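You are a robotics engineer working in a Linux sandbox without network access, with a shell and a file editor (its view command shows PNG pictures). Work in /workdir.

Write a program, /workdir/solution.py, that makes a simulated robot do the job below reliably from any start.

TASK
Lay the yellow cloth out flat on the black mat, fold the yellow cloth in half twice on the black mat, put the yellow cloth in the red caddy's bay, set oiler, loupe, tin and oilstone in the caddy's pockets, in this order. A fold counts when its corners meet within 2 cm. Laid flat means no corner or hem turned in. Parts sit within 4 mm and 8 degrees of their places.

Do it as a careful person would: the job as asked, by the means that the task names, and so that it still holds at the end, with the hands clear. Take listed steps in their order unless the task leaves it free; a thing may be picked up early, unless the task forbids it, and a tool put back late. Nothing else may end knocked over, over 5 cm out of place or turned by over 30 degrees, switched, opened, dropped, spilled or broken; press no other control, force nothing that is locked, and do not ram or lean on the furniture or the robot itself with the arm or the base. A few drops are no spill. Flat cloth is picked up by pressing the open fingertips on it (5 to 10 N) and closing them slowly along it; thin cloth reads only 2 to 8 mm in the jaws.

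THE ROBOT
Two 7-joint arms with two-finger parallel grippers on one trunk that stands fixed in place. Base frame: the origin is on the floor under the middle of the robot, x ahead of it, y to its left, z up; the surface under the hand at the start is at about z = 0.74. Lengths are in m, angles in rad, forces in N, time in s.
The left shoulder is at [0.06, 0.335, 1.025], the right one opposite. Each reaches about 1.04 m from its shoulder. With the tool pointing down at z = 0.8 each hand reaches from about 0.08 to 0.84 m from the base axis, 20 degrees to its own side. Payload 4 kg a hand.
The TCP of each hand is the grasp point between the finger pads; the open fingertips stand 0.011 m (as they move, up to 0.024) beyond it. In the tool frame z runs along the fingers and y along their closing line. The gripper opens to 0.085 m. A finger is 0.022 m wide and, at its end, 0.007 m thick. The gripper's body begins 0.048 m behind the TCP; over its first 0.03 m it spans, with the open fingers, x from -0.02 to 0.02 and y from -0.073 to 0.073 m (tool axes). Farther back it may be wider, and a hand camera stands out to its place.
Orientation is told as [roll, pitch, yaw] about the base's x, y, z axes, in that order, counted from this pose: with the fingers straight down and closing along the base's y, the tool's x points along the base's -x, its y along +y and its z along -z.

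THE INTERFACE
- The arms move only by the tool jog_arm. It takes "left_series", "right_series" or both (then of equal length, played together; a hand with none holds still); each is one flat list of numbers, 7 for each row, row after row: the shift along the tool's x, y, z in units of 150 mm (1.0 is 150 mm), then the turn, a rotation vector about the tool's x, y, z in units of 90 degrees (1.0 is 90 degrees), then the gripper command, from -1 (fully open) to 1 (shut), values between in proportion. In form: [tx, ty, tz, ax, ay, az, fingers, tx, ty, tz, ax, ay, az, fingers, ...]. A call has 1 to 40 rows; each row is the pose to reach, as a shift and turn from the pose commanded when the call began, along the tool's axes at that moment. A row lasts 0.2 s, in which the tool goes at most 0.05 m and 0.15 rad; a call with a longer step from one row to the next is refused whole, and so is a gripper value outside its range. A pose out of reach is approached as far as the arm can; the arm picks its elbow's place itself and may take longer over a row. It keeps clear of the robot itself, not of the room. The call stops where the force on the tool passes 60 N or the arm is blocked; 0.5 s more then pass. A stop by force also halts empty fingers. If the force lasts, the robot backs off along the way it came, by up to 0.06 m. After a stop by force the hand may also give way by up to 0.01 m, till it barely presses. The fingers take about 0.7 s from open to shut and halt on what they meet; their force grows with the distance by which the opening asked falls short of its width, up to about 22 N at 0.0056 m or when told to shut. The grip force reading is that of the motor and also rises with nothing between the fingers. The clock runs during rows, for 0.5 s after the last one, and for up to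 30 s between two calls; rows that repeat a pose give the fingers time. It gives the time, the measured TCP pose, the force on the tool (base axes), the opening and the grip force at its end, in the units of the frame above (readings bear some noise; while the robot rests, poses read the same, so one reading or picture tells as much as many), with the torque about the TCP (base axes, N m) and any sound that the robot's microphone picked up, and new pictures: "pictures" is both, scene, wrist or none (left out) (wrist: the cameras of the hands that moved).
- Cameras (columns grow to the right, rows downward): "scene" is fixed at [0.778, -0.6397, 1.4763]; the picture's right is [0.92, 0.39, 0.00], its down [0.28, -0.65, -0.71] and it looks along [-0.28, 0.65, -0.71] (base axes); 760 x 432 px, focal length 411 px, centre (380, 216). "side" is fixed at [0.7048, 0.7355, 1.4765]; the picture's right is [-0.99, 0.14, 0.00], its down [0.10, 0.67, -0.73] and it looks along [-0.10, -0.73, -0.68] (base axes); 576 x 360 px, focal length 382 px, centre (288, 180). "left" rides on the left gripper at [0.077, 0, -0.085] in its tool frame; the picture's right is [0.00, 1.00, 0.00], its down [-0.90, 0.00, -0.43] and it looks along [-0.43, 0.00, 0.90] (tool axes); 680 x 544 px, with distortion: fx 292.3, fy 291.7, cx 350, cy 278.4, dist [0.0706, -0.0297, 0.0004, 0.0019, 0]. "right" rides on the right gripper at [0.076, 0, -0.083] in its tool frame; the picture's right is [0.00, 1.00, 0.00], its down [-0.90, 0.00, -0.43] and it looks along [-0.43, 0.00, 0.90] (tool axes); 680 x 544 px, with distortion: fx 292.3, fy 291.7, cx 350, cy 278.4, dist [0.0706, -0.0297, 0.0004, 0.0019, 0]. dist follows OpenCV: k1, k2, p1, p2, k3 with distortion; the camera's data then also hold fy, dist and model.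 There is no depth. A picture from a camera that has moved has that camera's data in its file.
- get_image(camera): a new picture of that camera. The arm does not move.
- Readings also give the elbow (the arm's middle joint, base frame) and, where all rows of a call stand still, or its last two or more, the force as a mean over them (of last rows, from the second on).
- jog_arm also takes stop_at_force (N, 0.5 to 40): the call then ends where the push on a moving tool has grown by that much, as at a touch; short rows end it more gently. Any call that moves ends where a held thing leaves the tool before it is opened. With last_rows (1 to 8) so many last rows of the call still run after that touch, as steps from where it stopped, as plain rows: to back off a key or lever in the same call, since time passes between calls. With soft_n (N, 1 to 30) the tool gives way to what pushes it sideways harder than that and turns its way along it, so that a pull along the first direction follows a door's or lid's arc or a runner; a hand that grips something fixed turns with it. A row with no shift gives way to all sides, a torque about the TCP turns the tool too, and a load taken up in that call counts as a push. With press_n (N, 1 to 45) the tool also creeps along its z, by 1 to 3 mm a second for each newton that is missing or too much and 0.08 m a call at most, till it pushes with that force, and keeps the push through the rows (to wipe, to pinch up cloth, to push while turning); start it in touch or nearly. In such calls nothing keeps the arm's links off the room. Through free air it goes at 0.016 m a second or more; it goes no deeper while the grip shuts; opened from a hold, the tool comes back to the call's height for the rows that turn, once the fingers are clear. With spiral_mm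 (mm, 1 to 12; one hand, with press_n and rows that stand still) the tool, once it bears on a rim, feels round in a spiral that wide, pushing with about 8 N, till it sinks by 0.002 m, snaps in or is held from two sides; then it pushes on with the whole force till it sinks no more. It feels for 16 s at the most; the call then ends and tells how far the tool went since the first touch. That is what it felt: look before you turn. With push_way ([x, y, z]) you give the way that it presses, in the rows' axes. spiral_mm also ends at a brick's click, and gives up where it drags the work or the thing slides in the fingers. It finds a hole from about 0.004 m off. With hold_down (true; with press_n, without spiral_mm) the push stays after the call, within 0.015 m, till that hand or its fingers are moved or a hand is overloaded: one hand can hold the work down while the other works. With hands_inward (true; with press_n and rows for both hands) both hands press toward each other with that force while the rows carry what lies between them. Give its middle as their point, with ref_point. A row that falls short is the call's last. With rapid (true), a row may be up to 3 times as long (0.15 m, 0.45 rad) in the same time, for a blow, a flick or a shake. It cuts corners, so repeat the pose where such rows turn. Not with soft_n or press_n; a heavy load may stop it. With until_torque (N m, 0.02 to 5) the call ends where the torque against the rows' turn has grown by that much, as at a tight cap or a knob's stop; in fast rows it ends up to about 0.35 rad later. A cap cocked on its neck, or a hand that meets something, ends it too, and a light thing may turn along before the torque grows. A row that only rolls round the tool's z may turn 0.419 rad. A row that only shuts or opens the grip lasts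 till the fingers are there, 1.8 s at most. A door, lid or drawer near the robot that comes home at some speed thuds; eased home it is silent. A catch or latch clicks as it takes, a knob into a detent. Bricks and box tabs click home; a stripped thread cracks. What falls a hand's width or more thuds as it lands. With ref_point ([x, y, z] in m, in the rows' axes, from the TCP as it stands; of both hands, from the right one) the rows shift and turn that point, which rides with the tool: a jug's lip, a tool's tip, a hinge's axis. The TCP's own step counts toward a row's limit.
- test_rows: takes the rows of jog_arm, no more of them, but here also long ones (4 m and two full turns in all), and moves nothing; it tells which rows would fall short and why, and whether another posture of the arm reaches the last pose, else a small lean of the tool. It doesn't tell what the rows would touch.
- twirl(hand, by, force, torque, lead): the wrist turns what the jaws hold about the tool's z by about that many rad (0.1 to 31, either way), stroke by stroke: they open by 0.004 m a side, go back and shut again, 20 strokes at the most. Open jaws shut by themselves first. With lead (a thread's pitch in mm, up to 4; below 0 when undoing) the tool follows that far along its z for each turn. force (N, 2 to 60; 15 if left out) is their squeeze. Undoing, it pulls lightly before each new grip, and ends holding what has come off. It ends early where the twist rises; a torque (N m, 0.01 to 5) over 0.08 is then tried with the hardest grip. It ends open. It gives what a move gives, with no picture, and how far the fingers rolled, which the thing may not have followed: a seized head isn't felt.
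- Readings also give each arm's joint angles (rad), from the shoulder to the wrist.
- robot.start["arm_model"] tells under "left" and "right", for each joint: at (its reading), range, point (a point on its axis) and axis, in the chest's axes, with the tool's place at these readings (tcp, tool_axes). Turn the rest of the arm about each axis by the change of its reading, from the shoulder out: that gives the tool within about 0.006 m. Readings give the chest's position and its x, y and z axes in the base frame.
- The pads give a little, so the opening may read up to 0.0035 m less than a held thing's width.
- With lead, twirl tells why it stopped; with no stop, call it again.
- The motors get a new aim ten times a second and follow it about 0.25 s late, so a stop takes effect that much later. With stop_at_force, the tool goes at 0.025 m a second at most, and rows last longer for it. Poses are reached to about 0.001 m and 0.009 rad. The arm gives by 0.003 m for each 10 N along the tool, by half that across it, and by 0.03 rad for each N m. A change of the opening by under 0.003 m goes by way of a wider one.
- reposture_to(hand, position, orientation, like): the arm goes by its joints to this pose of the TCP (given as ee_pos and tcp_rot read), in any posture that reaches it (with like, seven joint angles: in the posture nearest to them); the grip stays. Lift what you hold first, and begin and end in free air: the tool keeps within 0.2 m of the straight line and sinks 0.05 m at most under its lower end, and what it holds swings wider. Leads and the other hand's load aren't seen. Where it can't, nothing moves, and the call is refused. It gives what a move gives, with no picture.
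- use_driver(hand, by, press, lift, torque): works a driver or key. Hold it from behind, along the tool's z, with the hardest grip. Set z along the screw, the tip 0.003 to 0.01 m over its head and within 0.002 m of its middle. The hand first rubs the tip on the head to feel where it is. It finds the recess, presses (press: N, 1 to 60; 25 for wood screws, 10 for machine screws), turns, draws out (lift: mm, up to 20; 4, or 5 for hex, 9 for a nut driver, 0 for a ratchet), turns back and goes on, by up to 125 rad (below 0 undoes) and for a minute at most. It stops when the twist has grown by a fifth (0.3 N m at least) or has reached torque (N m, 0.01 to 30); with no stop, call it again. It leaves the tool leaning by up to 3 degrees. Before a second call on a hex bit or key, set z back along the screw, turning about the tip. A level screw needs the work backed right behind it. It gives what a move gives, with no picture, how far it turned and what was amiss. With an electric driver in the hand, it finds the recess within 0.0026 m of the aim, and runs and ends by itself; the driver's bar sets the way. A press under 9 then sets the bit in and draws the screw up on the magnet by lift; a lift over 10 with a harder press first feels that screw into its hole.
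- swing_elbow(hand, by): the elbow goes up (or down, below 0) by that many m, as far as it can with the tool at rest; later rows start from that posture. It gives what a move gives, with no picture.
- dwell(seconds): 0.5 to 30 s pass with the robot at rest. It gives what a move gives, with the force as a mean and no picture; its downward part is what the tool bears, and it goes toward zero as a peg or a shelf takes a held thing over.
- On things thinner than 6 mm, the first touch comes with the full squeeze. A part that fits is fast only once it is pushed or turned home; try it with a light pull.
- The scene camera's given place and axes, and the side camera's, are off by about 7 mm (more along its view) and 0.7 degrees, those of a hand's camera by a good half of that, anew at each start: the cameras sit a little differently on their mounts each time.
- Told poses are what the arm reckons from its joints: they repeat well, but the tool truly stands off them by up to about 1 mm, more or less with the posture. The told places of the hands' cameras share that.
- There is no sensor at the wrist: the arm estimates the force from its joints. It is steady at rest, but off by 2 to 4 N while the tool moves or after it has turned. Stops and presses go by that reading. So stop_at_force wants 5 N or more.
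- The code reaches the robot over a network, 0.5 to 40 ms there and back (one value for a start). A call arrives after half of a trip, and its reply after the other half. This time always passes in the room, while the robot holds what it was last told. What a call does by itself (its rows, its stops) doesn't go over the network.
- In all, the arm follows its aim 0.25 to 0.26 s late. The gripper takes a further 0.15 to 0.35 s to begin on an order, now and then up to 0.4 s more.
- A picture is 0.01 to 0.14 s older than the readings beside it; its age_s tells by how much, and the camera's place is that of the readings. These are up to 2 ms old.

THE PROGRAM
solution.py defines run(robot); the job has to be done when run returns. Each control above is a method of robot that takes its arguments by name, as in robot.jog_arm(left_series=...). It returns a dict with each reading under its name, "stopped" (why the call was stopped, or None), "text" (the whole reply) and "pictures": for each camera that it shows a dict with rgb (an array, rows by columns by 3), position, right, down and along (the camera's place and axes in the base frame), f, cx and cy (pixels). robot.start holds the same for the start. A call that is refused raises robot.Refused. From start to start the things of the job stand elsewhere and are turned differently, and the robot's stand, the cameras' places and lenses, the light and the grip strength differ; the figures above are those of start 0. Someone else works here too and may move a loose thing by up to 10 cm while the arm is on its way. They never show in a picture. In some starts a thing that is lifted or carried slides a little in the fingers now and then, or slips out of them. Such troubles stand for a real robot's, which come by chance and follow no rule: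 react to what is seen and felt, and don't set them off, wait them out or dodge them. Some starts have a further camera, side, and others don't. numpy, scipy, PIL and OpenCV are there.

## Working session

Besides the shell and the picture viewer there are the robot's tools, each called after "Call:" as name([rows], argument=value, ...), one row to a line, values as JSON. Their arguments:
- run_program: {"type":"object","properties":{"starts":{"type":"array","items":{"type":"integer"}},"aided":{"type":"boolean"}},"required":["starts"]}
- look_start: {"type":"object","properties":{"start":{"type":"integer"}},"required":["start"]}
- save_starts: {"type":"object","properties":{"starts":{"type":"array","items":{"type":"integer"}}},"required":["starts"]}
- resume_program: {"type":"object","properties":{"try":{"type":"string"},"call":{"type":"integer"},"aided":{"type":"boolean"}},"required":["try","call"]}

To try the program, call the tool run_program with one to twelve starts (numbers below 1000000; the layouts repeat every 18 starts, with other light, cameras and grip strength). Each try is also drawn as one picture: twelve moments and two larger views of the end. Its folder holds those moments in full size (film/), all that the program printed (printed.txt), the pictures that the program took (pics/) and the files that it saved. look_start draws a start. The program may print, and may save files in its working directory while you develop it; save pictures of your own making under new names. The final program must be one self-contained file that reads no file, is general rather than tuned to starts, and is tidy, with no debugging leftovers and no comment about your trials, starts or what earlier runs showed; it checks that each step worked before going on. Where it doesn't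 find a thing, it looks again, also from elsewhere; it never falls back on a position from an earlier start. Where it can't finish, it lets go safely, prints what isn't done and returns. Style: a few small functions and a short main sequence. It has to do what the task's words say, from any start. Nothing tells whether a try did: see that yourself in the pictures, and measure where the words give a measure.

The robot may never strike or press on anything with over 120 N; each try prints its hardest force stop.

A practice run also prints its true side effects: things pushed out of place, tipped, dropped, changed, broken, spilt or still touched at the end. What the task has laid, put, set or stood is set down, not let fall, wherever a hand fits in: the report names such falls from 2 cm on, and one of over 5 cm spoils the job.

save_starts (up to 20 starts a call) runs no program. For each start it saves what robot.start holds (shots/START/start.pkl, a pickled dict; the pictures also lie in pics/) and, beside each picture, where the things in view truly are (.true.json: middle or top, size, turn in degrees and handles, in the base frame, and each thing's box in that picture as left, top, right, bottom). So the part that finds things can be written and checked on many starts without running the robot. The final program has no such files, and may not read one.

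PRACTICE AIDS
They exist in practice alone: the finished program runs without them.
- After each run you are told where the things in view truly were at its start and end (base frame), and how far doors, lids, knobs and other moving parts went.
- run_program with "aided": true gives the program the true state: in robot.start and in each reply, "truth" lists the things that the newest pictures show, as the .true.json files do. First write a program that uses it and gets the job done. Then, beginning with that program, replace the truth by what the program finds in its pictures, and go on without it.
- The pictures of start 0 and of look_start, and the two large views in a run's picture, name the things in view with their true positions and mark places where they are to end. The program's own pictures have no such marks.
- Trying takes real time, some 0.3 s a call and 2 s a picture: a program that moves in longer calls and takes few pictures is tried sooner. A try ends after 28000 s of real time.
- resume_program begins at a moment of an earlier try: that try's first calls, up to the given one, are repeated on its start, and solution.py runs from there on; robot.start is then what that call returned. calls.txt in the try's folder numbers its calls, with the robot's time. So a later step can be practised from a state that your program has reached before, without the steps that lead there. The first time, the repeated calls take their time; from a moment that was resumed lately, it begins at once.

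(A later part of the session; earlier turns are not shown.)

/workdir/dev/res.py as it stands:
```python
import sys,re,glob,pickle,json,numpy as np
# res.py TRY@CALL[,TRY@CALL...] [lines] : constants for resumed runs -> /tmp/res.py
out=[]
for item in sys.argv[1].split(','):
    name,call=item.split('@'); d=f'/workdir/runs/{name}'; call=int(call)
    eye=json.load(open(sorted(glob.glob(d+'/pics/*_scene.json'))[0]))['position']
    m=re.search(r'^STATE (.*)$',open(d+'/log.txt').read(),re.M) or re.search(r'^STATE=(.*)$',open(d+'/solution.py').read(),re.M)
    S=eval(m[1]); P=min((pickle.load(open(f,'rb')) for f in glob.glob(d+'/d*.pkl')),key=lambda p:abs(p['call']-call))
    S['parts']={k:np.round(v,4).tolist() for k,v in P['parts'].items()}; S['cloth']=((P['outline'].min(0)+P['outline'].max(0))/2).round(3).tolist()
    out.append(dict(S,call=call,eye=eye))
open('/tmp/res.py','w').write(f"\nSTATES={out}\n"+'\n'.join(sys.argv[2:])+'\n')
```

```bash
cd /workdir && cat dev/a_head.py dev/b_motion.py
```

```text
"""Spread and fold the yellow cloth, lay it in the caddy, then fill the caddy's pockets."""
import itertools
from collections import namedtuple

import cv2
import numpy as np
from scipy import ndimage
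from scipy.optimize import least_squares, minimize
from scipy.spatial.transform import Rotation

HANDS = ("left", "right")
SHOULDER = {"left": np.array([0.06, 0.335, 1.025]), "right": np.array([0.06, -0.335, 1.025])}
UPPER_ARM, FOREARM = 0.421, 0.314
ARM_REACH = 0.716       # shoulder to wrist, elbow still a little bent
ARM_FOLDED = 0.27       # the same, elbow nearly fully bent
HAND_LENGTH = 0.31      # wrist to TCP
FULL_GAP = 0.085
EMPTY = 0.0006          # shut fingers that read less hold nothing
FINGER_ROW = 305        # below this row a hand's picture shows its own fingers
MAX_LEAN = 0.72         # more would bring the hand's body down on the table
TABLE_Z = 0.74
MAT_Z = 0.743
MAT_SIDE = 0.4
OFF_TABLE = 0.245       # this far to the left of the mat's middle, cloth hangs down beside the table
HEMS = np.array([0.276, 0.296])
PATIENCE = 2700         # seconds after which the cloth is given up
PINCH_GAP = 0.038
TOW_ARM = 0.1           # the folded cloth swings round a point this far behind the crease that it is drawn by
SQUARE = np.array([[-1, -1], [1, -1], [1, 1], [-1, 1]])
CADDY_SIDES = np.array([0.264, 0.24])
FLOOR_Z, STRIP_Z = 0.744, 0.76      # the caddy's floor, and the top of its strip of pockets
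BAY = np.array([0.032, 0.0])        # the bay's middle in the caddy's frame
BAY_SIDES = np.array([0.192, 0.232])

# Colours are ranges of hue, saturation and brightness, in pictures scaled so that the mat is MAT_GREY.
MAT_GREY = 60
YELLOW = (33, 62), (0.42, 1), (40, 999)
RED = (-12, 11), (0.42, 1), (15, 999)
CREAM = (28, 62), (0.13, 0.4), (85, 999)
BLACK = (0, 360), (0, 0.45), (0, 85)
GLASS = (188, 216), (0.14, 0.5), (50, 999)
BLUE = (205, 238), (0.17, 0.68), (50, 999)
ORANGE = (12, 31), (0.42, 1), (45, 999)

# A part has `sides` (one figure if round) at the height `level`, where the fingers take it `bite` deep. Its pocket
# has the sides `hole` and lies at `pocket`; the hand fits in there at `heading` and `lean` (caddy's frame).
Part = namedtuple("Part", "name colours sides level height bite pocket hole heading lean")
PARTS = (
    Part("oiler", (CREAM, RED), (0.04,), 0.066, 0.118, 0.015, (-0.1, 0.092), (0.0425,), 0.0, 0.0),
    Part("loupe", (GLASS, BLACK), (0.033,), 0.039, 0.04, 0.016, (-0.1, 0.0485), (0.031,), np.pi / 2, 0.4),
    Part("tin", (BLUE,), (0.05,), 0.032, 0.032, 0.013, (-0.1, -0.002), (0.0525,), 0.63, 0.0),
    Part("oilstone", (ORANGE,), (0.025, 0.07), 0.025, 0.025, 0.011, (-0.1, -0.0775), (0.028, 0.073), np.pi / 2, 0.0))


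class Failure(Exception):
    """A step of the job cannot be finished."""


# ---------------------------------------------------------------- geometry

def unit(v):
    return np.asarray(v, float) / max(np.linalg.norm(v), 1e-9)


def direction(angle):
    return np.array([np.cos(angle), np.sin(angle)])


def bearing(v):
    return float(np.arctan2(v[1], v[0]))


def wrap(angle, period=2 * np.pi):
    return (angle + period / 2) % period - period / 2


def leftward(v):
    return np.array([-v[1], v[0]])


def from_frame(frame, points):
    """Base coordinates of points given in a flat frame (x, y, angle)."""
    ahead = direction(frame[2])
    return np.asarray(points, float) @ np.array([ahead, leftward(ahead)]) + frame[:2]


def to_frame(frame, points):
    ahead = direction(frame[2])
    return (np.asarray(points, float) - frame[:2]) @ np.array([ahead, leftward(ahead)]).T


def at_height(points, z):
    points = np.asarray(points, float)
    return np.concatenate([points, np.broadcast_to(z, points.shape[:-1])[..., None]], -1)


# ---------------------------------------------------------------- motion
# A pose is [x, y, z, heading, lean x, lean y, gap]. The heading is the side on which the
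# hand's camera stands; the lean is how far, and which way, the fingers point off the vertical.

def pose(xy, z, heading, gap, lean=(0.0, 0.0)):
    return np.array([xy[0], xy[1], z, heading, lean[0], lean[1], gap])


def changed(p, dz=0.0, shift=(0.0, 0.0), gap=None):
    return pose(p[:2] + shift, p[2] + dz, p[3], p[6] if gap is None else gap, p[4:6])


def tool_axes(p):
    turn = Rotation.from_rotvec([p[5], -p[4], 0]) * Rotation.from_euler("z", p[3])
    return turn.as_matrix() @ np.diag([1.0, -1.0, -1.0])


def attitude(axes, near):
    """The heading, of those that fit the one closest to `near`, and the lean of a tool with these axes."""
    lean = unit(axes[:2, 2]) * np.arccos(np.clip(-axes[2, 2], -1, 1))
    side = Rotation.from_rotvec([-lean[1], lean[0], 0]).apply(axes[:, 0])
    return near + wrap(bearing(side) - near), lean


def outward(hand, xy):
    return bearing(np.asarray(xy[:2]) - SHOULDER[hand][:2])


def arm_joints(hand, p):
    """Where the elbow and the wrist are, with the elbow held up."""
    wrist = p[:3] - HAND_LENGTH * tool_axes(p)[:, 2]
    span = np.linalg.norm(wrist - SHOULDER[hand])
    along = unit(wrist - SHOULDER[hand])
    ahead = min((UPPER_ARM ** 2 - FOREARM ** 2 + span ** 2) / (2 * span), UPPER_ARM)
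    up = unit([0, 0, 1] - along[2] * along)
    return SHOULDER[hand] + ahead * along + np.sqrt(UPPER_ARM ** 2 - ahead ** 2) * up, wrist


def stretch(hand, p):
    return np.linalg.norm(arm_joints(hand, p)[1] - SHOULDER[hand])


def reachable(hand, p):
    elbow, wrist = arm_joints(hand, p)
    return stretch(hand, p) <= ARM_REACH and unit(wrist - elbow) @ tool_axes(p)[:, 2] > -0.25


def body(hand, p):
    """Balls [x, y, z, radius] that cover the fingers, the hand with its cameras and the arm."""
    finger, knuckle = p[6] / 2 + 0.004, 0.038 + p[6] / 8
    balls = [(0.055, 0, -0.165, 0.045), (0, 0, -0.11, 0.045), (0, 0, -0.17, 0.048), (0, 0, -0.24, 0.05)]
    for side in (-1, 1):
        balls += [(0, side * finger, 0.01, 0.013), (0, side * (finger + 0.008), -0.025, 0.02),
                  (0, side * knuckle, -0.065, 0.028), (side * 0.072, 0, -0.095, 0.03)]
    balls = np.array(balls)
    balls[:, :3] = balls[:, :3] @ tool_axes(p).T + p[:3]
    elbow, wrist = arm_joints(hand, p)
    return np.vstack([balls, at_height(np.linspace(elbow, wrist, 6), 0.055), at_height(np.linspace(SHOULDER[hand], elbow, 10), 0.025)])


def clearance(balls, others):
    apart = np.linalg.norm(balls[:, None, :3] - others[:, :3], axis=2)
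    return np.min(apart - balls[:, 3:] - others[:, 3], initial=1.0)


def arms_apart(poses):
    return clearance(*(body(hand, poses[hand]) for hand in HANDS))


def leaned(hand, p, way=None):
    """The pose with just enough added lean, outward or along `way`, to be within reach."""
    way = direction(outward(hand, p)) if way is None else way
    p = p.copy()
    while not reachable(hand, p) and np.linalg.norm(p[4:6]) < 1.5:
        p[4:6] += 0.02 * way
    return p


def rest_pose(hand):
    """A pose beside the work, out of the other arm's way."""
    return pose(SHOULDER[hand][:2] * [1, 1.1] + [0.4, 0], 1.05, 0.0, FULL_GAP)


def other(hand):
    return HANDS[hand == "left"]


def nearest_hand(xy):
    return min(HANDS, key=lambda hand: np.linalg.norm(xy[:2] - SHOULDER[hand][:2]))


class Rig:
    """The robot, moved by poses in the base frame."""

    def __init__(self, robot):
        self.robot = robot
        self.state = robot.start
        self.heading = {hand: outward(hand, robot.start[hand + "_ee_pos"]) + side * robot.start[hand + "_joint angles"][6]
                        for hand, side in zip(HANDS, (-1, 1))}
        self.grip = {hand: FULL_GAP for hand in HANDS}
        self.cameras = {}

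    def gap(self, hand):
        return self.state[hand + "_finger_gap"]

    def pose(self, hand):
        """The measured pose, with the gap that was last asked for."""
        axes = Rotation.from_euler("xyz", self.state[hand + "_tcp_rot"]).as_matrix() * [-1, 1, -1]
        heading, lean = attitude(axes, self.heading[hand])
        place = self.state[hand + "_ee_pos"]
        return pose(place, place[2], heading, self.grip[hand], lean)

    def poses(self, hands=HANDS):
        return {hand: self.pose(hand) for hand in hands}

    def is_at(self, hand, p):
        return np.linalg.norm(self.pose(hand)[:3] - p[:3]) < 0.015

    def play(self, rows, **options):
        """Run one pose a row for each hand given; tells whether it ran without a stop."""
        for first in range(0, len(next(iter(rows.values()))), 40):
            series = {}
            for hand, poses in rows.items():
                start = self.pose(hand)
                axes = tool_axes(start)
                numbers = []
                for p in poses[first:first + 40]:
                    numbers += list(axes.T @ (p[:3] - start[:3]) / 0.15)
                    numbers += list(Rotation.from_matrix(axes.T @ tool_axes(p)).as_rotvec() / (np.pi / 2))
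                    numbers.append(np.clip(1 - 2 * p[6] / FULL_GAP, -1, 1))
                    self.heading[hand], self.grip[hand] = p[3], p[6]
                series[hand + "_series"] = [float(n) for n in numbers]
            self.state = self.robot.jog_arm(**series, **options)
            dbg_call(self, rows, first, options)  #DBG
            if self.state["stopped"]:
                return False
        return True

    def rows_through(self, paths, speed=0.24):
        last = {hand: self.pose(hand) for hand in paths}
        rows = {hand: [] for hand in paths}
        for goals in zip(*paths.values()):
            steps = [goal - last[hand] for hand, goal in zip(paths, goals)]
            count = max(max(np.linalg.norm(s[:3]) / (0.2 * speed), np.linalg.norm(s[3:6]) / 0.125) for s in steps)
            for hand, goal in zip(paths, goals):
                rows[hand] += list(np.linspace(last[hand], goal, int(count) + 2)[1:])
                last[hand] = goal
        return rows

    def arms_meet(self, rows):
        now = {hand: self.pose(hand) for hand in HANDS}
        least = min(arms_apart({**now, **dict(zip(rows, row))}) for row in zip(*rows.values()))
        return least < min(0.0, arms_apart(now) - 0.005)

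    def move(self, paths, speed=0.24, hold=0, **options):
        """Lead the hands through their waypoints, in step with each other."""
        rows = self.rows_through(paths, speed)
        if self.arms_meet(rows):
            raise Failure("the arms would have met")
        rows = {hand: poses + poses[-1:] * hold for hand, poses in rows.items()}
        for _ in range(4):
            if self.play(rows, **options):
                return True
            # Cloth that slides off an open finger also ends a call; the move then goes on.
            hand = next(iter(rows))
            if "left the tool" not in self.state["stopped"] or any(self.gap(h) < EMPTY and self.grip[h] == 0 for h in rows):
                break
            reached = np.argmin([np.linalg.norm(p[:6] - self.pose(hand)[:6]) for p in rows[hand]])
            rows = self.rows_through({hand: poses[reached:] for hand, poses in rows.items()})
        return False

    def travel(self, goals):
        """Take empty hands to poses in free air; where their ways cross, one draws back first."""
        paths = {hand: [goal] for hand, goal in goals.items()}
        for hand in goals:
            if self.state[hand + "_joint angles"][5] < -0.5:
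                self.unwind(hand)
        for hand in sorted(HANDS, key=lambda hand: self.arms_meet(self.rows_through({hand: [rest_pose(hand)]}))):
            if self.arms_meet(self.rows_through(paths)):
                self.go(hand, rest_pose(hand))
        self.move(paths)
        for hand, goal in goals.items():
            if not self.is_at(hand, goal) and not self.arms_meet(self.rows_through({hand: [goal]})):
                self.go(hand, goal)
        for hand, goal in goals.items():
            if not self.is_at(hand, goal):
                self.unwind(hand)
                self.go(hand, goal)

    def unwind(self, hand):
        """Bring an arm whose wrist is bent backward, or that is caught at a joint's limit, to its plain posture."""
        dbg("UNWIND", hand, self.state[hand + "_joint angles"])  #DBG
        try:
            self.state = self.robot.reposture_to(
                hand=hand, position=[float(v) for v in rest_pose(hand)[:3]], orientation=[0.0, 0.0, np.pi],
                like=[0.0, 0.2, 0.0, 1.7, 0.0, 1.25, 0.0])
            dbg_truth(self.state)  #DBG
            self.heading[hand] = 0.0
        except self.robot.Refused:
            self.go(hand, rest_pose(hand))

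    def go(self, hand, *waypoints, **options):
        return self.move({hand: waypoints}, **options)

    def picture(self, camera):
        reply = self.robot.get_image(camera=camera)
        dbg_truth(reply)  #DBG
        return View(reply["pictures"][camera], *self.cameras.get(camera, ()))
```

```bash
cd /workdir && cat dev/c_vision.py dev/f_main.py dev/dbg.py dev/e37.py dev/e44.py dev/mk.sh
```

```text
# ---------------------------------------------------------------- pictures

class View:
    """A picture with its camera; `mount` corrects the camera's turn and place in its own axes, `gain` its colours."""

    def __init__(self, data, mount=(0.0,) * 6, gain=1.0):
        told = Rotation.from_matrix(np.array([data["right"], data["down"], data["along"]], float).T)
        self.data = data
        self.rgb = np.float32(np.asarray(data["rgb"]) * gain)
        self.axes = (told * Rotation.from_rotvec(mount[:3])).as_matrix()
        self.eye = np.asarray(data["position"], float) + told.apply(mount[3:])
        self.focal = np.array([data["f"], data.get("fy", data["f"])])
        self.centre = np.array([data["cx"], data["cy"]]) - 0.5
        self.dist = np.asarray(data.get("dist", np.zeros(5)), float)

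    def pixels(self, points):
        local = (np.asarray(points) - self.eye) @ self.axes
        x, y = np.moveaxis(local[..., :2] / np.maximum(local[..., 2:], 1e-3), -1, 0)
        k1, k2, p1, p2, k3 = self.dist
        r2 = np.minimum(x * x + y * y, 2.6)
        gain = 1 + r2 * (k1 + r2 * (k2 + r2 * k3))
        bent = np.stack([x * gain + p2 * r2, y * gain + p1 * r2], -1)
        bent += np.stack([x, y], -1) * np.clip(2 * (p1 * y + p2 * x), -0.1, 0.1)[..., None]
        return bent * self.focal + self.centre

    def ground(self, pixels, z):
        """Where the rays through these pixels meet the level z."""
        bent = (np.asarray(pixels, float).reshape(-1, 1, 2) - self.centre) / self.focal
        rays = at_height(cv2.undistortPoints(bent, np.eye(3), self.dist)[:, 0], 1.0) @ self.axes.T
        return self.eye[:2] + rays[:, :2] * ((z - self.eye[2]) / rays[:, 2])[:, None]

    def sample(self, points, image=None):
        """The picture's values at a two-dimensional array of points; zero outside the picture."""
        image = self.rgb if image is None else image
        where = np.clip(self.pixels(points), -9, 9999).astype(np.float32)
        return cv2.remap(image.astype(np.float32), where, None, cv2.INTER_LINEAR)

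    def mask(self, colour):
        """Where the picture has this colour, given as ranges of hue, saturation and brightness."""
        (hue_from, hue_to), (pale, deep), (dark, bright) = colour
        hue, sat, val = np.moveaxis(cv2.cvtColor(cv2.GaussianBlur(self.rgb, (0, 0), 0.6), cv2.COLOR_RGB2HSV), -1, 0)
        return ((hue - hue_from) % 360 <= hue_to - hue_from) & (pale <= sat) & (sat <= deep) & (dark <= val) & (val < bright)


class Plan:
    """A square grid on a level plane, to see pictures as from straight above."""

    def __init__(self, middle, half, z, step):
        self.origin, self.step = np.asarray(middle[:2]) - half, step
        ticks = np.arange(int(2 * half / step) + 1) * step
        self.points = at_height(np.stack(np.meshgrid(ticks, ticks), -1) + self.origin, z)

    def outlines(self, mask):
        """The outlines of the mask's patches, largest first, counter-clockwise, in metres."""
        found = cv2.findContours(mask.astype(np.uint8), cv2.RETR_LIST, cv2.CHAIN_APPROX_NONE)[0]
        found = sorted((c for c in found if cv2.contourArea(c, True) < -8), key=cv2.contourArea, reverse=True)
        return [c[::-1, 0] * self.step + self.origin for c in found]


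def area(outline):
    return cv2.contourArea(np.float32(outline))


def box_of(outline):
    """The smallest rectangle round an outline: its frame and its two sides."""
    middle, sides, angle = cv2.minAreaRect(np.float32(outline))
    return np.array([*middle, np.radians(angle)]), np.array(sides)


def viewpoint(hand, target, distance, twist, gap):
    """A pose from which the hand's camera sees the target clear of the fingers."""
    way = outward(hand, target)
    for lean in np.arange(0, 1.2, 0.03):
        p = pose(target, MAT_Z, way + twist, gap, lean * direction(way))
        p[:3] -= tool_axes(p) @ [0.077 - 0.12 * distance, 0, distance - 0.085]
        if reachable(hand, p):
            break
    return p


def look(rig, hand, target, distance, twist=0.0):
    """A picture of the target from this hand, the other hand standing back."""
    gap = FULL_GAP if rig.grip[hand] else 0.0
    rig.travel({hand: viewpoint(hand, target[:2], distance, twist, gap), other(hand): aside(other(hand), target)})
    return rig.picture(hand)


def search(rig, name, spot, near, distance):
    """What `spot` finds in a picture of the place; failing that, in wider pictures from round about."""
    for shift in (None, (0, 0), (0, -0.22), (0, 0.22), (-0.15, 0), (0.15, 0)):
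        target = np.clip(near[:2] + (shift or 0), [0.3, -0.8], [0.8, 0.6])
        found = spot(look(rig, nearest_hand(target), target, 0.56 if shift else distance))
        if found is not None:
            return found
    raise Failure(f"the {name} was not found")


def aside(hand, target):
    """A waiting pose between the target and the hand's rest, clear of the other hand and of its view."""
    side = 1 if hand == "left" else -1
    place = np.array([0.45, side * max(side * target[1] + 0.36, 0.05)])
    return pose(place, 1.0, outward(hand, place), FULL_GAP)


# ---------------------------------------------------------------- the mat

def spot_mat(view):
    """The rough frame of the dark square in a picture, or None."""
    plan = Plan((0.6, 0.0), 1.0, MAT_Z, 0.005)
    light = cv2.GaussianBlur(view.sample(plan.points).max(-1), (0, 0), 0.8)
    best, best_fill = None, 0.8
    for level in range(30, 150, 8):
        dark = cv2.morphologyEx(np.uint8((light < level) & (light > 0)), cv2.MORPH_OPEN, np.ones((7, 7)))
        for outline in plan.outlines(dark)[:6]:
            frame, sides = box_of(outline)
            fill = area(outline) / sides.prod() - np.abs(sides - MAT_SIDE).max()
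            if np.abs(sides - MAT_SIDE).max() < 0.03 and fill > best_fill:
                best, best_fill = np.array([*frame[:2], wrap(frame[2], np.pi / 2)]), fill
    return best


def steepest(values, blur):
    """For each row of samples, the fractional index of its steepest rise, and that rise."""
    rise = ndimage.gaussian_filter1d(values, blur, axis=1, order=1, mode="nearest")
    rows, best = np.arange(len(rise)), rise[:, 1:-1].argmax(1) + 1
    before, peak, after = (rise[rows, best + k] for k in (-1, 0, 1))
    return best + np.clip((after - before) / (4 * peak - 2 * before - 2 * after + 1e-9), -0.5, 0.5), peak


def mat_edge_pixels(view, mat, span):
    """For each side of the mat, the pixels where dark turns to light within `span` of it."""
    across = MAT_SIDE / 2 + np.arange(-span, span, 0.0005)
    along = np.linspace(-0.47, 0.47, 40) * MAT_SIDE
    sides = []
    for side in range(4):
        frame = mat + [0, 0, side * np.pi / 2]
        values = view.sample(at_height(from_frame(frame, np.stack(np.meshgrid(across, along), -1)), MAT_Z))[..., 1]
        edge = np.stack([across[0] + 0.0005 * steepest(values, 4)[0], along], 1)
        pixels = view.pixels(at_height(from_frame(frame, edge), MAT_Z))
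        clear = (values.min(1) > 3) & (values[:, -3:].sum(1) > 1.4 * values[:, :3].sum(1))
        sides.append(pixels[clear & (pixels[:, 1] < FINGER_ROW)])
    return sides


def fit_mount(views, mat):
    """The camera's mount correction and the mat's frame that agree best with all views of the mat."""
    def misfit(x):
        errors = [x[:3] * 0.05, x[3:6] * 0.08]
        for view, sides in zip(views, edges):
            view = View(view.data, x[:6])
            for side, pixels in enumerate(sides):
                frame = x[6:] + [0, 0, side * np.pi / 2]
                z = TABLE_Z if to_frame(frame, view.eye[:2])[0] > MAT_SIDE / 2 else MAT_Z
                if len(pixels):
                    errors.append(to_frame(frame, view.ground(pixels, z))[:, 0] - MAT_SIDE / 2)
        return np.concatenate(errors) * 1000

    x = np.concatenate([np.zeros(6), mat])
    for span in (0.035, 0.015, 0.01, 0.01):
        edges = [mat_edge_pixels(View(view.data, x[:6]), x[6:], span) for view in views]
        fit = least_squares(misfit, x, loss="cauchy", f_scale=span * 80, x_scale=0.01)
        x = fit.x
    dbg("mount", np.round(x, 4).tolist(), len(fit.fun), np.median(np.abs(fit.fun)).round(2))  #DBG
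    if np.sum(np.abs(fit.fun) < 1) < 60 * len(views):
        raise Failure("the mat's edges could not be measured")
    return x[:6], x[6:]


def find_mat(rig):
    """Turn the cameras outward and look for the mat, from further places if need be."""
    views = [View(data) for data in rig.robot.start["pictures"].values()]
    rig.move({hand: [rig.pose(hand) * [1, 1, 1, 0.6, 1, 1, 1]] for hand in HANDS})
    rig.travel({hand: rest_pose(hand) for hand in HANDS})
    for hand, y in ((None, 0), ("scene", 0), ("left", 0.2), ("right", -0.2), ("left", 0.5), ("right", -0.5)):
        if hand:
            views = [look(rig, hand, (0.68, y), 0.6) if hand in HANDS else rig.picture(hand)]
        for view in views:
            mat = spot_mat(view)
            if mat is not None:
                return mat
    raise Failure("the black mat was not found")


def calibrate(rig, mat):
    """Learn each hand camera's mount and colour cast from views of the mat; gives the mat's exact frame."""
    for hand in HANDS:
        turn = np.sign(rig.pose(hand)[3] - outward(hand, mat))
        views = [look(rig, hand, mat[:2] + shift, distance, twist * turn) for shift, distance, twist in
                 (((0, 0), 0.46, 1.5), ((-0.02, 0.14), 0.55, 0), ((-0.02, -0.14), 0.42, 0), ((0, 0), 0.46, -1.5))]
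        nearer = spot_mat(views[1])
        mount, mat = fit_mount(views, mat if nearer is None else nearer)
        grey = np.median([view.sample(Plan(mat, 0.14, MAT_Z, 0.005).points) for view in views], axis=(0, 1, 2))
        rig.cameras[hand] = mount, MAT_GREY / grey
    return mat



# ---------------------------------------------------------------- the job

def stand_back(rig):
    """Set down whatever is still held and take the hands clear."""
    for hand in HANDS:
        if rig.grip[hand] == 0 and rig.gap(hand) > EMPTY:
            rig.go(hand, changed(rig.pose(hand), MAT_Z + 0.015 - tips_at(rig.pose(hand))[2]), stop_at_force=6)
        if rig.pose(hand)[2] < 0.88:
            release(rig, hand, min(rig.gap(hand) + 0.008, FULL_GAP))
    rig.travel({hand: rest_pose(hand) for hand in HANDS})


@guarded  #DBG
def run(robot):
    rig = Rig(robot)
    dbg_truth(robot.start); _N[0] = 0  #DBG
    undone = ["cloth"] + [part.name for part in PARTS]
    try:
        bench = Bench(rig)
        dbg_bench(bench)  #DBG
        put_cloth_away(bench)
        undone.remove("cloth")
        for part in PARTS:
            set_part(bench, part)
            undone.remove(part.name)
            dbg("DONE", part.name[:4])  #DBG
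    except (Failure, robot.Refused) as error:
        dbg("Failure", error, __import__("traceback").format_exc())  #DBG
        print(f"Stopped: {error}. Not put away: {', '.join(undone)}.")
    try:
        stand_back(rig)
    except (Failure, robot.Refused) as error:
        print(f"The hands could not be taken back: {error}.")

import time as _time, pickle as _pickle
_T0 = _time.time(); TRUTH = {}; LAST = []; _N = [0, 0]
def dbg(*a):
    with open("log.txt", "a") as f: print(*a, file=f)
def dbg_truth(reply):
    _N[0] += 1
    for t in reply.get("truth") or []: TRUTH[t["name"]] = t
def dbg_call(rig, rows, first, options):
    s = rig.state; dbg_truth(s)
    out = f"  #{_N[0]} t={s['time']:.1f} real={_time.time()-_T0:.0f} {options or ''}"
    for h, poses in rows.items():
        goal = poses[first:first + 40][-1]; p = rig.pose(h)
        miss = np.linalg.norm(goal[:3] - p[:3])
        out += f" | {h[0]} {np.round(p[:6], 3).tolist()} gap={s[h+'_finger_gap']} F={s[h+'_ft_force']}"
        if miss > 0.012 and not options: out += f" MISS {miss:.3f} q={s[h+'_joint angles']}"
    extra = [l for l in s["text"].split("\n") if not l.startswith(("left", "right", "chest", "time"))]
    dbg(out, *extra)
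    if s["time"] > globals().get("CAP", 1e9): raise TimeoutError("cap")
def dbg_cloth(tag, bench, poses={}):
    view, outline = LAST; mid = box_of(outline)[0][:2]
    half = 0.25 if openness(outline) > 0.31 or tag[:3] in ("one", "far", "hem") else 0.125
    plan = Plan(bench.mat[:2] - [0.02, 0] if on_mat(bench.mat, mid) and half > 0.2 else mid, half, MAT_Z + 0.002, half / 220)
    im = np.ascontiguousarray(view.sample(plan.points).clip(0, 255).astype(np.uint8)[..., ::-1])
    px = lambda p: tuple(int(round(v)) for v in (np.asarray(p[:2]) - plan.origin) / plan.step)
    c = TRUTH.get("yellow cloth")
    if c:
        k = np.array(c["own_corners"])
        for q, col in zip(k, ((0, 0, 255), (0, 255, 0), (255, 0, 255), (255, 255, 0))): cv2.circle(im, px(view.ground(view.pixels(q), MAT_Z + 0.002)[0]), 5, col, 2)
        dbg("CLOTH", tag, c["own_corners"], c["lies_open"], c["top_z"], "hems", np.linalg.norm((k - np.roll(k, -1, 0))[:, :2], axis=1).round(3).tolist(), "spread", np.linalg.norm((k[:, None] - k)[..., :2], axis=2).max().round(3), f"#{_N[0]}")
    else: dbg("CLOTH", tag, "[[]]", round(openness(outline), 2), f"#{_N[0]}")
    for p in poses.values():
        for s in (1, -1): cv2.line(im, *[px(from_frame([*tips_at(p)[:2], p[3]], [x, s * (p[6] / 2 + 0.003)])) for x in (-0.011, 0.011)], (255, 60, 0), 2)
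    im = np.ascontiguousarray(im.transpose(1, 0, 2)[::-1, ::-1])
    cv2.putText(im, f"{tag} #{_N[0]} a={openness(outline):.3f}", (4, im.shape[0] - 6), 0, 0.7, (255, 255, 255), 2)
    _N[1] += 1
    cv2.imwrite(f"d{_N[1]:02d}.jpg", im)
    _pickle.dump(dict(tag=tag, call=_N[0], outline=outline, mat=bench.mat, truth=c, poses=poses, parts={p.name: f for p, f in bench.parts.items()}), open(f"d{_N[1]:02d}.pkl", "wb"))

def dbg_held(tag, x=None):
    c = TRUTH.get("yellow cloth")
    dbg("HELD", tag, x is not None and np.round(np.array(x) * 1000).astype(int).tolist(), c and np.round((np.array(c["own_corners"]) - [0, 0, MAT_Z]) * 1000).astype(int).tolist())

def guarded(main):
    def run(robot):
        try: main(robot)
        except Exception:
            import traceback; dbg("EXC", traceback.format_exc())
    return run

def resumed(robot):
    rig = Rig(robot); dbg_truth(robot.start); eye = rig.picture("scene").eye
    STATE = min(globals()["STATES"], key=lambda s: np.linalg.norm(eye - s["eye"])); _N[0] = STATE["call"] + 1
    rig.cameras = {h: (np.array(m), np.array(g)) for h, (m, g) in STATE["cameras"].items()}
    bench = Bench.__new__(Bench); bench.rig = rig; bench.mat = np.array(STATE["mat"]); bench.caddy = np.array(STATE["caddy"]); bench.parts = {p: np.array(STATE["parts"][p.name]) for p in PARTS if p.name in STATE["parts"]}; bench.cloth = np.array(STATE["cloth"]); dbg_bench(bench)
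    return bench

def dbg_bench(bench):
    dbg("STATE", dict(cameras={h: [np.round(x, 5).tolist() for x in c] for h, c in bench.rig.cameras.items()}, mat=bench.mat.round(5).tolist(), caddy=bench.caddy.round(5).tolist()))

TRUE_NAME = {"oiler": "small oiler", "loupe": "black loupe", "tin": "marking blue tin", "oilstone": "orange oilstone"}
def dbg_part(tag, part, frame, oversize, share, view):
    t = TRUTH.get(TRUE_NAME[part.name])
    dbg(tag, part.name, f"#{_N[0]}", frame.round(4).tolist(), "err", t and np.round((frame[:2] - t["centre"][:2]) * 1000, 1).tolist(), t and t["foot_top_z"], t and t["tilt"], "over", round(oversize * 1000, 1), "share", round(float(share), 2))

def dbg_note(rig, tag):
    rig.picture("scene"); dbg_held(tag, [tips_at(p) - [0, 0, MAT_Z] for p in rig.poses().values()])

def dbg_snap(rig, hand, xyz, r=110):
    v = rig.picture(hand); u = np.clip(v.pixels(np.array(xyz)).astype(int), r, [680 - r, 544 - r]); _N[1] += 1
    cv2.imwrite(f"c{_N[1]:02d}.jpg", v.rgb[u[1] - r:u[1] + r, u[0] - r:u[0] + r, ::-1].clip(0, 255).astype(np.uint8), [1, 95])

@guarded
def run(robot):
    bench = resumed(robot); rig = bench.rig
    outline = bench.see_cloth()
    if openness(outline) < 0.4 or halve(bench, outline) and fold_over(bench):
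        stow(bench)

def stand_back(rig):
    for hand in HANDS:
        if rig.pose(hand)[2] < 0.88:
            release(rig, hand, min(rig.gap(hand) + 0.008, FULL_GAP))
    rig.travel({hand: rest_pose(hand) for hand in HANDS})

@guarded
def run(robot):
    rig = Rig(robot)
    dbg_truth(robot.start); _N[0] = 0
    bench = Bench(rig); dbg_bench(bench)
    while rig.state["time"] < CAP - 230:
        put_cloth_away(bench); dbg("DONE", "OK")
#!/bin/bash
# mk.sh main.py : debug build
cd /workdir; cat dev/a_head.py dev/b_motion.py dev/c_vision.py dev/d_cloth.py $(ls dev/e_parts.py 2>/dev/null) dev/dbg.py "$@" > solution.py; python3 dev/lint.py solution.py; date
```

```bash
cd /workdir && cat dev/e_parts.py; cat /tmp/p.py; cat /tmp/res.py | cut -c1-300; cat dev/sum.py dev/trace.py
```

```text
# ---------------------------------------------------------------- seeing the caddy and the parts

def rim_of(sides):
    """Points round a circle or an oblong, and the outward direction at each."""
    if len(sides) == 1:
        normals = direction(np.arange(48) * np.pi / 24).T
        return normals * sides[0] / 2, normals
    normals = direction(np.arange(48) // 12 * np.pi / 2).T
    along = np.tile(np.linspace(-0.8, 0.8, 12), 4)[:, None]
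    return (normals + along * leftward(normals.T).T) * sides / 2, normals


def fit_rim(view, image, frame, rim, z, spans):
    """Move a rim onto the edges where the image rises outward; gives its frame, its oversize and the share that fits."""
    def misfit(x):
        errors = np.sum((to_frame(x[:3], edge) - points) * normals, axis=1) - x[3]
        return 1000 * np.append(errors * (rise > 0), 0.002 * (x[2] - frame[2]))

    points, normals = rim
    x = np.append(frame, 0.0)
    for span in spans:
        across = np.arange(-span, span, 0.00025)
        probes = from_frame(x[:3], points[:, None] + across[:, None] * normals[:, None])
        index, rise = steepest(view.sample(at_height(probes, z), image), 3)
        edge = from_frame(x[:3], points + (0.00025 * index[:, None] - span) * normals)
        fit = least_squares(misfit, x, loss="cauchy", f_scale=span * 120, x_scale=0.01)
        x = fit.x
    return x[:3], x[3], np.mean((np.abs(fit.fun[:-1]) < 1) & (rise > 0))


def spot_red(view):
    """The outline of the largest red patch, or None."""
    plan = Plan((0.6, 0.0), 1.0, STRIP_Z, 0.003)
    patches = plan.outlines(cv2.morphologyEx(view.sample(plan.points, view.mask(RED)), cv2.MORPH_CLOSE, np.ones((3, 3))) > 0.5)
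    return patches[0] if patches and area(patches[0]) > 0.008 else None


def spot_caddy(view, last):
    """The caddy's frame, with its pockets toward -x, or None. Once its turn is known, that is taken to be about the same."""
    outline = spot_red(view)
    if outline is None or np.abs(np.sort(box_of(outline)[1]) - np.sort(CADDY_SIDES)).max() > 0.025:
        return None
    rims = [(rim_of(part.hole)[0] + part.pocket, rim_of(part.hole)[1]) for part in PARTS]
    fits = [fit_rim(view, view.rgb[..., 0], box_of(outline)[0] + [0, 0, turn], np.hstack(rims), STRIP_Z, (0.008, 0.004, 0.003))
            for turn in np.arange(4) * np.pi / 2]
    frame = max(fits, key=lambda fit: np.cos(fit[0][2] - last[2]) if len(last) == 3 else fit[2])[0]
    dbg("CADDY", frame.round(4), [round(fit[2], 2) for fit in fits])  #DBG
    return np.array([*frame[:2], wrap(frame[2])])


def pocket_of(caddy, part):
    return np.array([*from_frame(caddy, part.pocket), caddy[2]])


def on_caddy(caddy, frame):
    return np.all(np.abs(to_frame(caddy, frame[:2])) < CADDY_SIDES / 2)


def stencils(sides, angle, step):
    """Weights that average over a patch of these sides, and over the band round it."""
    local = to_frame([0, 0, angle], Plan((0, 0), 25.001 * step, 0.0, step).points[..., :2])
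    beyond = np.linalg.norm(local, axis=2) - sides[0] / 2 if len(sides) == 1 else (np.abs(local) - np.divide(sides, 2)).max(2)
    return [np.float32(zone / zone.sum()) for zone in (beyond < 0, (beyond > 0.002) & (beyond < 0.012))]


def spot_part(view, part, near, half=0.4):
    """The rough frame of a standing part in a picture, or None."""
    plan = Plan(near, half, TABLE_Z + part.level - 0.003, 0.002)
    colours = np.dstack([view.sample(plan.points, view.mask(colour)) for colour in part.colours])
    angles, scores = np.arange(0, np.pi, np.pi if len(part.sides) == 1 else np.pi / 18), []
    for angle in angles:
        patch, band = stencils(part.sides, angle, plan.step)
        rarest = np.atleast_3d(cv2.filter2D(colours, -1, patch)).min(2)
        scores.append(np.minimum(cv2.filter2D(colours.max(2), -1, patch), 6 * rarest) - cv2.filter2D(colours[..., 0], -1, band))
    scores = np.array(scores)
    best = np.unravel_index(np.argmax(scores - 0.4 * np.linalg.norm(plan.points[..., :2] - near[:2], axis=2)), scores.shape)
    SCORE[:] = [scores[best], scores]  #DBG
    return np.array([*plan.points[best[1:]][:2], angles[best[0]]]) if scores[best] > 0.55 else None


def measure_part(view, part, near, foot=TABLE_Z):
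    """The exact frame of a part that stands at the height `foot` about under the camera, or None."""
    frame = spot_part(view, part, near, 0.06)
    if frame is None:
        return None
    image = np.log(view.rgb.max(2) + 20) if BLACK in part.colours else -np.float32(view.mask(part.colours[0]))
    frame, oversize, share = fit_rim(view, image, frame, rim_of(part.sides), foot + part.level, (0.006, 0.004, 0.003))
    dbg_part("PART", part, frame, oversize, share, view)  #DBG
    return frame if share > 0.6 and abs(oversize) < 0.0015 else None


def measure_pocket(view, part, caddy):
    """The exact frame of the part's empty pocket, or None if it is not there."""
    frame, oversize, share = fit_rim(view, view.rgb[..., 0], pocket_of(caddy, part), rim_of(part.hole), STRIP_Z, (0.007, 0.004, 0.003))
    dbg("POCKET", part.name, np.round((frame - pocket_of(caddy, part)) * 1000, 1), round(oversize * 1000, 1), round(share, 2))  #DBG
    return frame if share > 0.65 and abs(oversize) < 0.0025 else None


class Bench:
    """Where the mat, the caddy and the parts were last seen."""

    def __init__(self, rig):
        self.rig, self.parts = rig, {}
        self.mat = calibrate(rig, find_mat(rig))
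        self.lane = -0.025 * side_of(self.mat)      # how far to the left of the mat's middle the cloth is spread
        red = spot_red(rig.picture("scene"))
        self.caddy = self.mat[:2] if red is None else red.mean(0)
        self.find_caddy()
        self.survey()
        self.cloth = self.front()

    def see_cloth(self):
        """The cloth's outline, seen from about straight above."""
        def spot(view):
            self.note_parts(view, 0.14)
            return spot_cloth(view)

        for _ in range(3):
            aim, outline = self.cloth, search(self.rig, "cloth", spot, self.cloth, 0.46)
            self.cloth = box_of(outline)[0][:2]
            if np.linalg.norm(self.cloth - aim) < 0.08:
                break
        return outline

    def find_caddy(self):
        self.caddy = search(self.rig, "caddy", lambda view: spot_caddy(view, self.caddy), self.caddy[:2] - [0.04, 0], 0.42)

    def front(self):
        """The middle of the table between the robot and the caddy."""
        return self.caddy[:2] - [0.26, 0]

    def survey(self):
        self.note_parts(look(self.rig, nearest_hand(self.front()), self.front(), 0.45), 0.4)

    def note_parts(self, view, within):
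        """Take note of the parts that this picture shows in a new place."""
        for part in PARTS:
            frame = spot_part(view, part, self.parts.get(part, self.front()), within)
            if frame is not None and (part not in self.parts or np.linalg.norm((frame - self.parts[part])[:2]) > 0.01):
                self.parts[part] = frame
                dbg_part("SEEN", part, frame, 0, SCORE[0], view)  #DBG

    def obstacles(self, but=None):
        """Balls that cover the parts and the caddy's edges."""
        rims = (rim_of(BAY_SIDES + 0.004)[0] + BAY, 0.762), (rim_of(CADDY_SIDES - 0.014)[0], STRIP_Z - 0.008)
        balls = [at_height(at_height(from_frame(self.caddy, rim), z), 0.009) for rim, z in rims]
        return np.vstack(balls + [part_balls(part, frame, TABLE_Z) for part, frame in self.parts.items() if part is not but])


def part_balls(part, frame, foot):
    rim = from_frame(frame, rim_of(np.subtract(part.sides, 0.016))[0][::3])
    balls = [[*xy, foot + z] for xy in rim for z in np.linspace(0.008, part.level - 0.006, int(part.level / 0.016) + 1)]
    return at_height(balls + [[*frame[:2], foot + z] for z in np.arange(part.height - 0.008, part.level - 0.01, -0.014)], 0.01)


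# ---------------------------------------------------------------- placing the parts

def grip_pose(part, xy, foot, heading, gap=0.0):
    """The hand round a part whose foot is at this place; the camera's side is the high one."""
    p = pose(xy, foot + part.level, heading, gap, part.lean * direction(heading))
    p[:3] -= (finger_reach(part.sides[0]) - part.bite) * tool_axes(p)[:, 2]
    return p


def camera_over(p, xy):
    """The pose shifted so that its camera stands straight over this place."""
    return changed(p, shift=xy[:2] - p[:2] - (tool_axes(p) @ [0.076, 0, -0.083])[:2])


def best_grip(bench, hand, part, frame, headings):
    """Of these headings, the one that is in reach and leaves the most room round the hand."""
    def merit(heading):
        p = grip_pose(part, frame, TABLE_Z, heading, part.sides[0] + 0.012)
        in_reach = all(reachable(hand, q) and stretch(hand, q) > ARM_FOLDED for q in (changed(p, 0.06), camera_over(p, frame)))
        room = min(clearance(body(hand, p), bench.obstacles(part)), 0.015)
        return in_reach + room - 0.003 * abs(heading - outward(hand, frame))

    return max((outward(hand, frame) + wrap(heading - outward(hand, frame)) for heading in headings), key=merit)


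def holds_part(rig, hand, part):
    return rig.grip[hand] == 0 and -0.011 < rig.gap(hand) - part.sides[0] < 0.004


def pick(bench, hand, part):
    """Find the part, look at it from straight above and grip it; true if the hand has it."""
    rig, near = bench.rig, bench.parts.get(part, bench.front())
    frame = bench.parts[part] = search(rig, part.name, lambda view: spot_part(view, part, near), near, 0.36)
    headings = np.arange(-1.5, 1.6, 0.15) + outward(hand, frame) if len(part.sides) == 1 else frame[2] + np.pi * np.array([-0.5, 0.5])
    heading, gap = best_grip(bench, hand, part, frame, headings), part.sides[0] + 0.014
    over = TABLE_Z + max(part.height - part.level + 0.03, 0.07)
    rig.travel({hand: leaned(hand, camera_over(grip_pose(part, frame, TABLE_Z + 0.13, heading, gap), frame)),
                other(hand): aside(other(hand), frame)})
    rig.go(hand, camera_over(grip_pose(part, frame, over, heading, gap), frame), speed=0.15, hold=1)
    view = rig.picture(hand)
    for foot in np.linspace(FLOOR_Z, STRIP_Z, 3) if on_caddy(bench.caddy, frame) else [TABLE_Z]:
        exact = measure_part(view, part, frame, foot)
        if exact is not None:
            break
    if exact is None or np.linalg.norm(exact[:2] - frame[:2]) > 0.015:
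        return False
    heading += wrap(exact[2] - frame[2], np.pi)
    rig.go(hand, *[grip_pose(part, exact, z, heading, gap) for z in (over, foot + 0.04)], speed=0.12)
    if rig.go(hand, grip_pose(part, exact, foot, heading, gap), stop_at_force=7):
        rig.go(hand, grip_pose(part, exact, foot, heading))
    if not holds_part(rig, hand, part):
        release(rig, hand, gap)
    return holds_part(rig, hand, part)


def release(rig, hand, gap):
    p = changed(rig.pose(hand), gap=gap)
    rig.go(hand, p)
    back = -0.03 * tool_axes(p)[:, 2]
    rig.go(hand, changed(p, back[2], back[:2]), leaned(hand, changed(p, 0.13, back[:2])), speed=0.12)


def lift_needed(obstacles, hand, part, p):
    """How far this pose must be raised for the hand and the part that it holds to be clear."""
    held = part_balls(part, [*tips_at(p)[:2], p[3] + np.pi / 2], tips_at(p)[2] + part.bite - part.level)
    balls = np.vstack([body(hand, changed(p, gap=part.sides[0])), held])
    return next((lift for lift in np.arange(0, 0.12, 0.005) if clearance(balls + [0, 0, lift, 0], obstacles) > 0.003), 0.12)


def carry_part(bench, hand, part, goal):
    """Take the part to the goal at the goal's height, round other things rather than over them; true if it is still held."""
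    start, obstacles, shares, ways = bench.rig.pose(hand), bench.obstacles(part), np.linspace(0, 1, 15), []
    start[2] = goal[2]
    for bend in (0, 0.04, -0.04, 0.08, -0.08, 0.12, -0.12):
        way = start + np.outer(shares, goal - start)
        way[:, :2] += np.outer(bend * np.sin(np.pi * shares), leftward(unit((goal - start)[:2])))
        way[:, 2] += ndimage.maximum_filter1d([lift_needed(obstacles, hand, part, p) for p in way], 3)
        ways.append((way[:, 2].max() + way[:, 2].mean() + 0.1 * abs(bend), way))
    bench.rig.go(hand, *[leaned(hand, p) for p in min(ways, key=lambda way: way[0])[1]], speed=0.1, hold=1)
    return holds_part(bench.rig, hand, part)


def over_pocket(bench, hand, part):
    """Carry the part to the caddy and measure its pocket; gives the pose that seats it, or None."""
    rig, pocket = bench.rig, pocket_of(bench.caddy, part)
    headings = [part.heading] if part.lean else [side * part.heading + turn for side in (-1, 1) for turn in (0, np.pi)]
    heading = best_grip(bench, hand, part, pocket, pocket[2] + np.array(headings))
    if not carry_part(bench, hand, part, camera_over(grip_pose(part, pocket, STRIP_Z + 0.012, heading), pocket)):
        return None
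    exact = measure_pocket(rig.picture(hand), part, bench.caddy)
    if exact is None:
        return None
    bench.caddy[:2] += (exact - pocket)[:2]
    return grip_pose(part, exact, FLOOR_Z, heading)


def seat(rig, hand, part, seated):
    """Lower the part into its pocket, trying a little to the side whenever it meets the rim; true if it went in."""
    rig.go(hand, changed(seated, rig.pose(hand)[2] - seated[2]), speed=0.1)
    for reach, turn in [(0, 0), *itertools.product((0.0017, 0.0035), (0, 4, 2, 6, 1, 5, 3, 7))]:
        aim = changed(seated, 0, reach * direction(seated[3] + turn * np.pi / 4))
        rig.go(hand, changed(aim, 0.02), changed(aim, -0.001), speed=0.015, stop_at_force=6)
        if rig.pose(hand)[2] < seated[2] + 0.005 or not holds_part(rig, hand, part):
            break
        rig.go(hand, changed(aim, 0.02), speed=0.05)
    return rig.pose(hand)[2] < seated[2] + 0.005


def put_back(bench, hand, part, picked):
    """Stand the part where it was taken from the table."""
    if carry_part(bench, hand, part, changed(picked, 0.032)):
        bench.rig.go(hand, changed(picked, -0.008), speed=0.015, stop_at_force=6)


def sits(bench, hand, part):
    """Whether the part is seen upright at the bottom of its pocket."""
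    bench.find_caddy()
    pocket = pocket_of(bench.caddy, part)
    p = camera_over(pose(pocket, 0.9, outward(hand, pocket), FULL_GAP), pocket)
    bench.rig.travel({hand: leaned(hand, p), other(hand): aside(other(hand), pocket)})
    frame = measure_part(bench.rig.picture(hand), part, pocket, FLOOR_Z)
    askew = frame is None or (len(part.sides) == 2 and abs(wrap(frame[2] - pocket[2], np.pi)) > 0.1)
    return not askew and np.linalg.norm(frame[:2] - pocket[:2]) < 0.004


def set_part(bench, part):
    """Set a part in its pocket; one that has come to lie badly in the caddy is first stood on the table again."""
    rig, hand, picked = bench.rig, nearest_hand(bench.caddy), None
    for _ in range(10):
        if not pick(bench, hand, part):
            continue
        seated = None
        if picked is None or not on_caddy(bench.caddy, bench.parts[part]):
            picked = rig.pose(hand)
            seated = over_pocket(bench, hand, part)
        if (seated is None or not seat(rig, hand, part, seated)) and holds_part(rig, hand, part):
            put_back(bench, hand, part, picked)
        release(rig, hand, part.sides[0] + 0.005)
        if sits(bench, hand, part):
            bench.parts[part] = pocket_of(bench.caddy, part)
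            return
    raise Failure(f"the {part.name} does not sit in its pocket")
SCORE = []  #DBG
def sub(f,a,b):
    f='/workdir/dev/'+f; s=open(f).read(); assert s.count(a)==1,(f,a,s.count(a)); open(f,'w').write(s.replace(a,b))

import re
def fn(s,name):
    return re.search(r'^def %s\(.*?(?=^def |^# ---|^class |\Z)'%name,s,re.S|re.M)[0]
def put(name,text,F='d_cloth.py'):
    F='/workdir/dev/'+F; s=open(F).read(); open(F,'w').write(s.replace(fn(s,name),text.lstrip('\n')+('\n\n' if text else '')))

STATES=[{'cameras': {'left': [[0.00432, -0.00453, 0.00286, -0.00374, 0.0019, -0.00041], [1.1309900283813477, 1.172160029411316, 1.1658799648284912]], 'right': [[-0.00456, 0.00353, -0.00522, -0.00772, -0.00339, -0.01088], [1.2341200113296509, 1.2760000228881836, 1.2766000032424927]]}, 'mat': [0.71928

import sys,glob,re,numpy as np
# sum.py RUN : one line of events per start
for d in sorted(glob.glob(f'/workdir/runs/{sys.argv[1]}_start*'),key=lambda d:int(d.split('start')[1])):
    out=[];t=0
    for l in open(d+'/log.txt'):
        m=re.match(r'  #\d+ t=([\d.]+)',l)
        if m:
            t=int(float(m[1]))
            if 'Force stop' in l or 'blocked' in l: out.append('FORCE'+l.split()[0])
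            if 'left the tool' in l and 'press_n' not in l: out.append('~')
            if 'thud' in l: out.append('THUD'+l.split()[0])
            if 'MISS' in l and 'left the tool' not in l: out.append('miss'+l.split()[0])
        elif l.startswith('CLOTH'):
            tag=l.split()[1]; m=re.search(r'(\[\[.*?\]\]) ([\d.]+)',l); K=np.array(eval(m[1]))
            s=f"{tag[:5] if tag in('fold1','strip','stow','end') else tag[0]}{int(float(m[2])*100)}"
            if tag in('stow','end') and K.size: D=K[:,None]-K; s=f"{tag}<{np.linalg.norm(D[...,:2],axis=2).max()*1000:.0f}/{np.linalg.norm(D,axis=2).max()*1000:.0f}>"
            if tag=='strip' and K.size: D=np.sort(np.linalg.norm((K[:,None]-K)[...,:2],axis=2),1)[:,1]; s=f"strip<{D.max()*1000:.0f}>"
            out.append(s+(f"@{t}" if tag in('fold1','end') else ''))
        elif l.startswith('PINCH'): out.append('X')
        elif l.startswith('SLIP'): out.append('GIVEUP' if 'give' in l else 'SLIP')
        elif l.startswith('UNWIND'): out.append('UNWIND')
        elif l.startswith('POCKET'): out.append('p')
        elif l.startswith('DONE'): out.append(l.split()[1])
        elif l.startswith(('Failure','TimeoutError')) or re.match(r'\w*Error',l): out.append(l.strip()[:70])
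    print(d.split('/')[-1][4:],' '.join(out),f"@{t}")
import sys,glob,re,numpy as np
# trace.py RUN : corner tracks through each fold; order near-bottom near-top far-bottom far-top, mm from the mat's middle
for d in sorted(glob.glob(f'/workdir/runs/{sys.argv[1]}_start*'),key=lambda d:int(d.split('start')[1])):
    if sys.argv[2:] and d.split('start')[1] not in sys.argv[2:]: continue
    L=open(d+'/log.txt').read(); mat=np.r_[eval(re.search(r'^STATE (.*)$',L,re.M)[1])['mat'][:2],0]*1000; last=''
    f=lambda K:' '.join('%d,%d,%d'%tuple(np.round(k-mat)) for k in K)
    for l in L.split('\n'):
        w=l.split()
        if l.startswith('CLOTH') and w[1] in('fold1','strip','stow','end') and w[1]!=last:
            K=np.array(eval(re.search(r'\[\[.*?\]\]',l)[0]))*1000-[0,0,743]; last=w[1]
            if w[1]=='fold1': o=np.argsort(2*K[:,0]+K[:,1]*(1 if mat[1]>0 else -1)); print('==',d.split('_')[-1],w[-1])
            print(' ',w[1].ljust(5),f(K[o]))
        elif l.startswith(('HELD up','HELD over','HELD grip ','HELD stand')):
            T,K=[np.array(eval(x)) for x in re.findall(r'\[\[.*?\]\]',l)]; print(' ',w[1].ljust(5),f(K[o]),'| tips',f(T))
```

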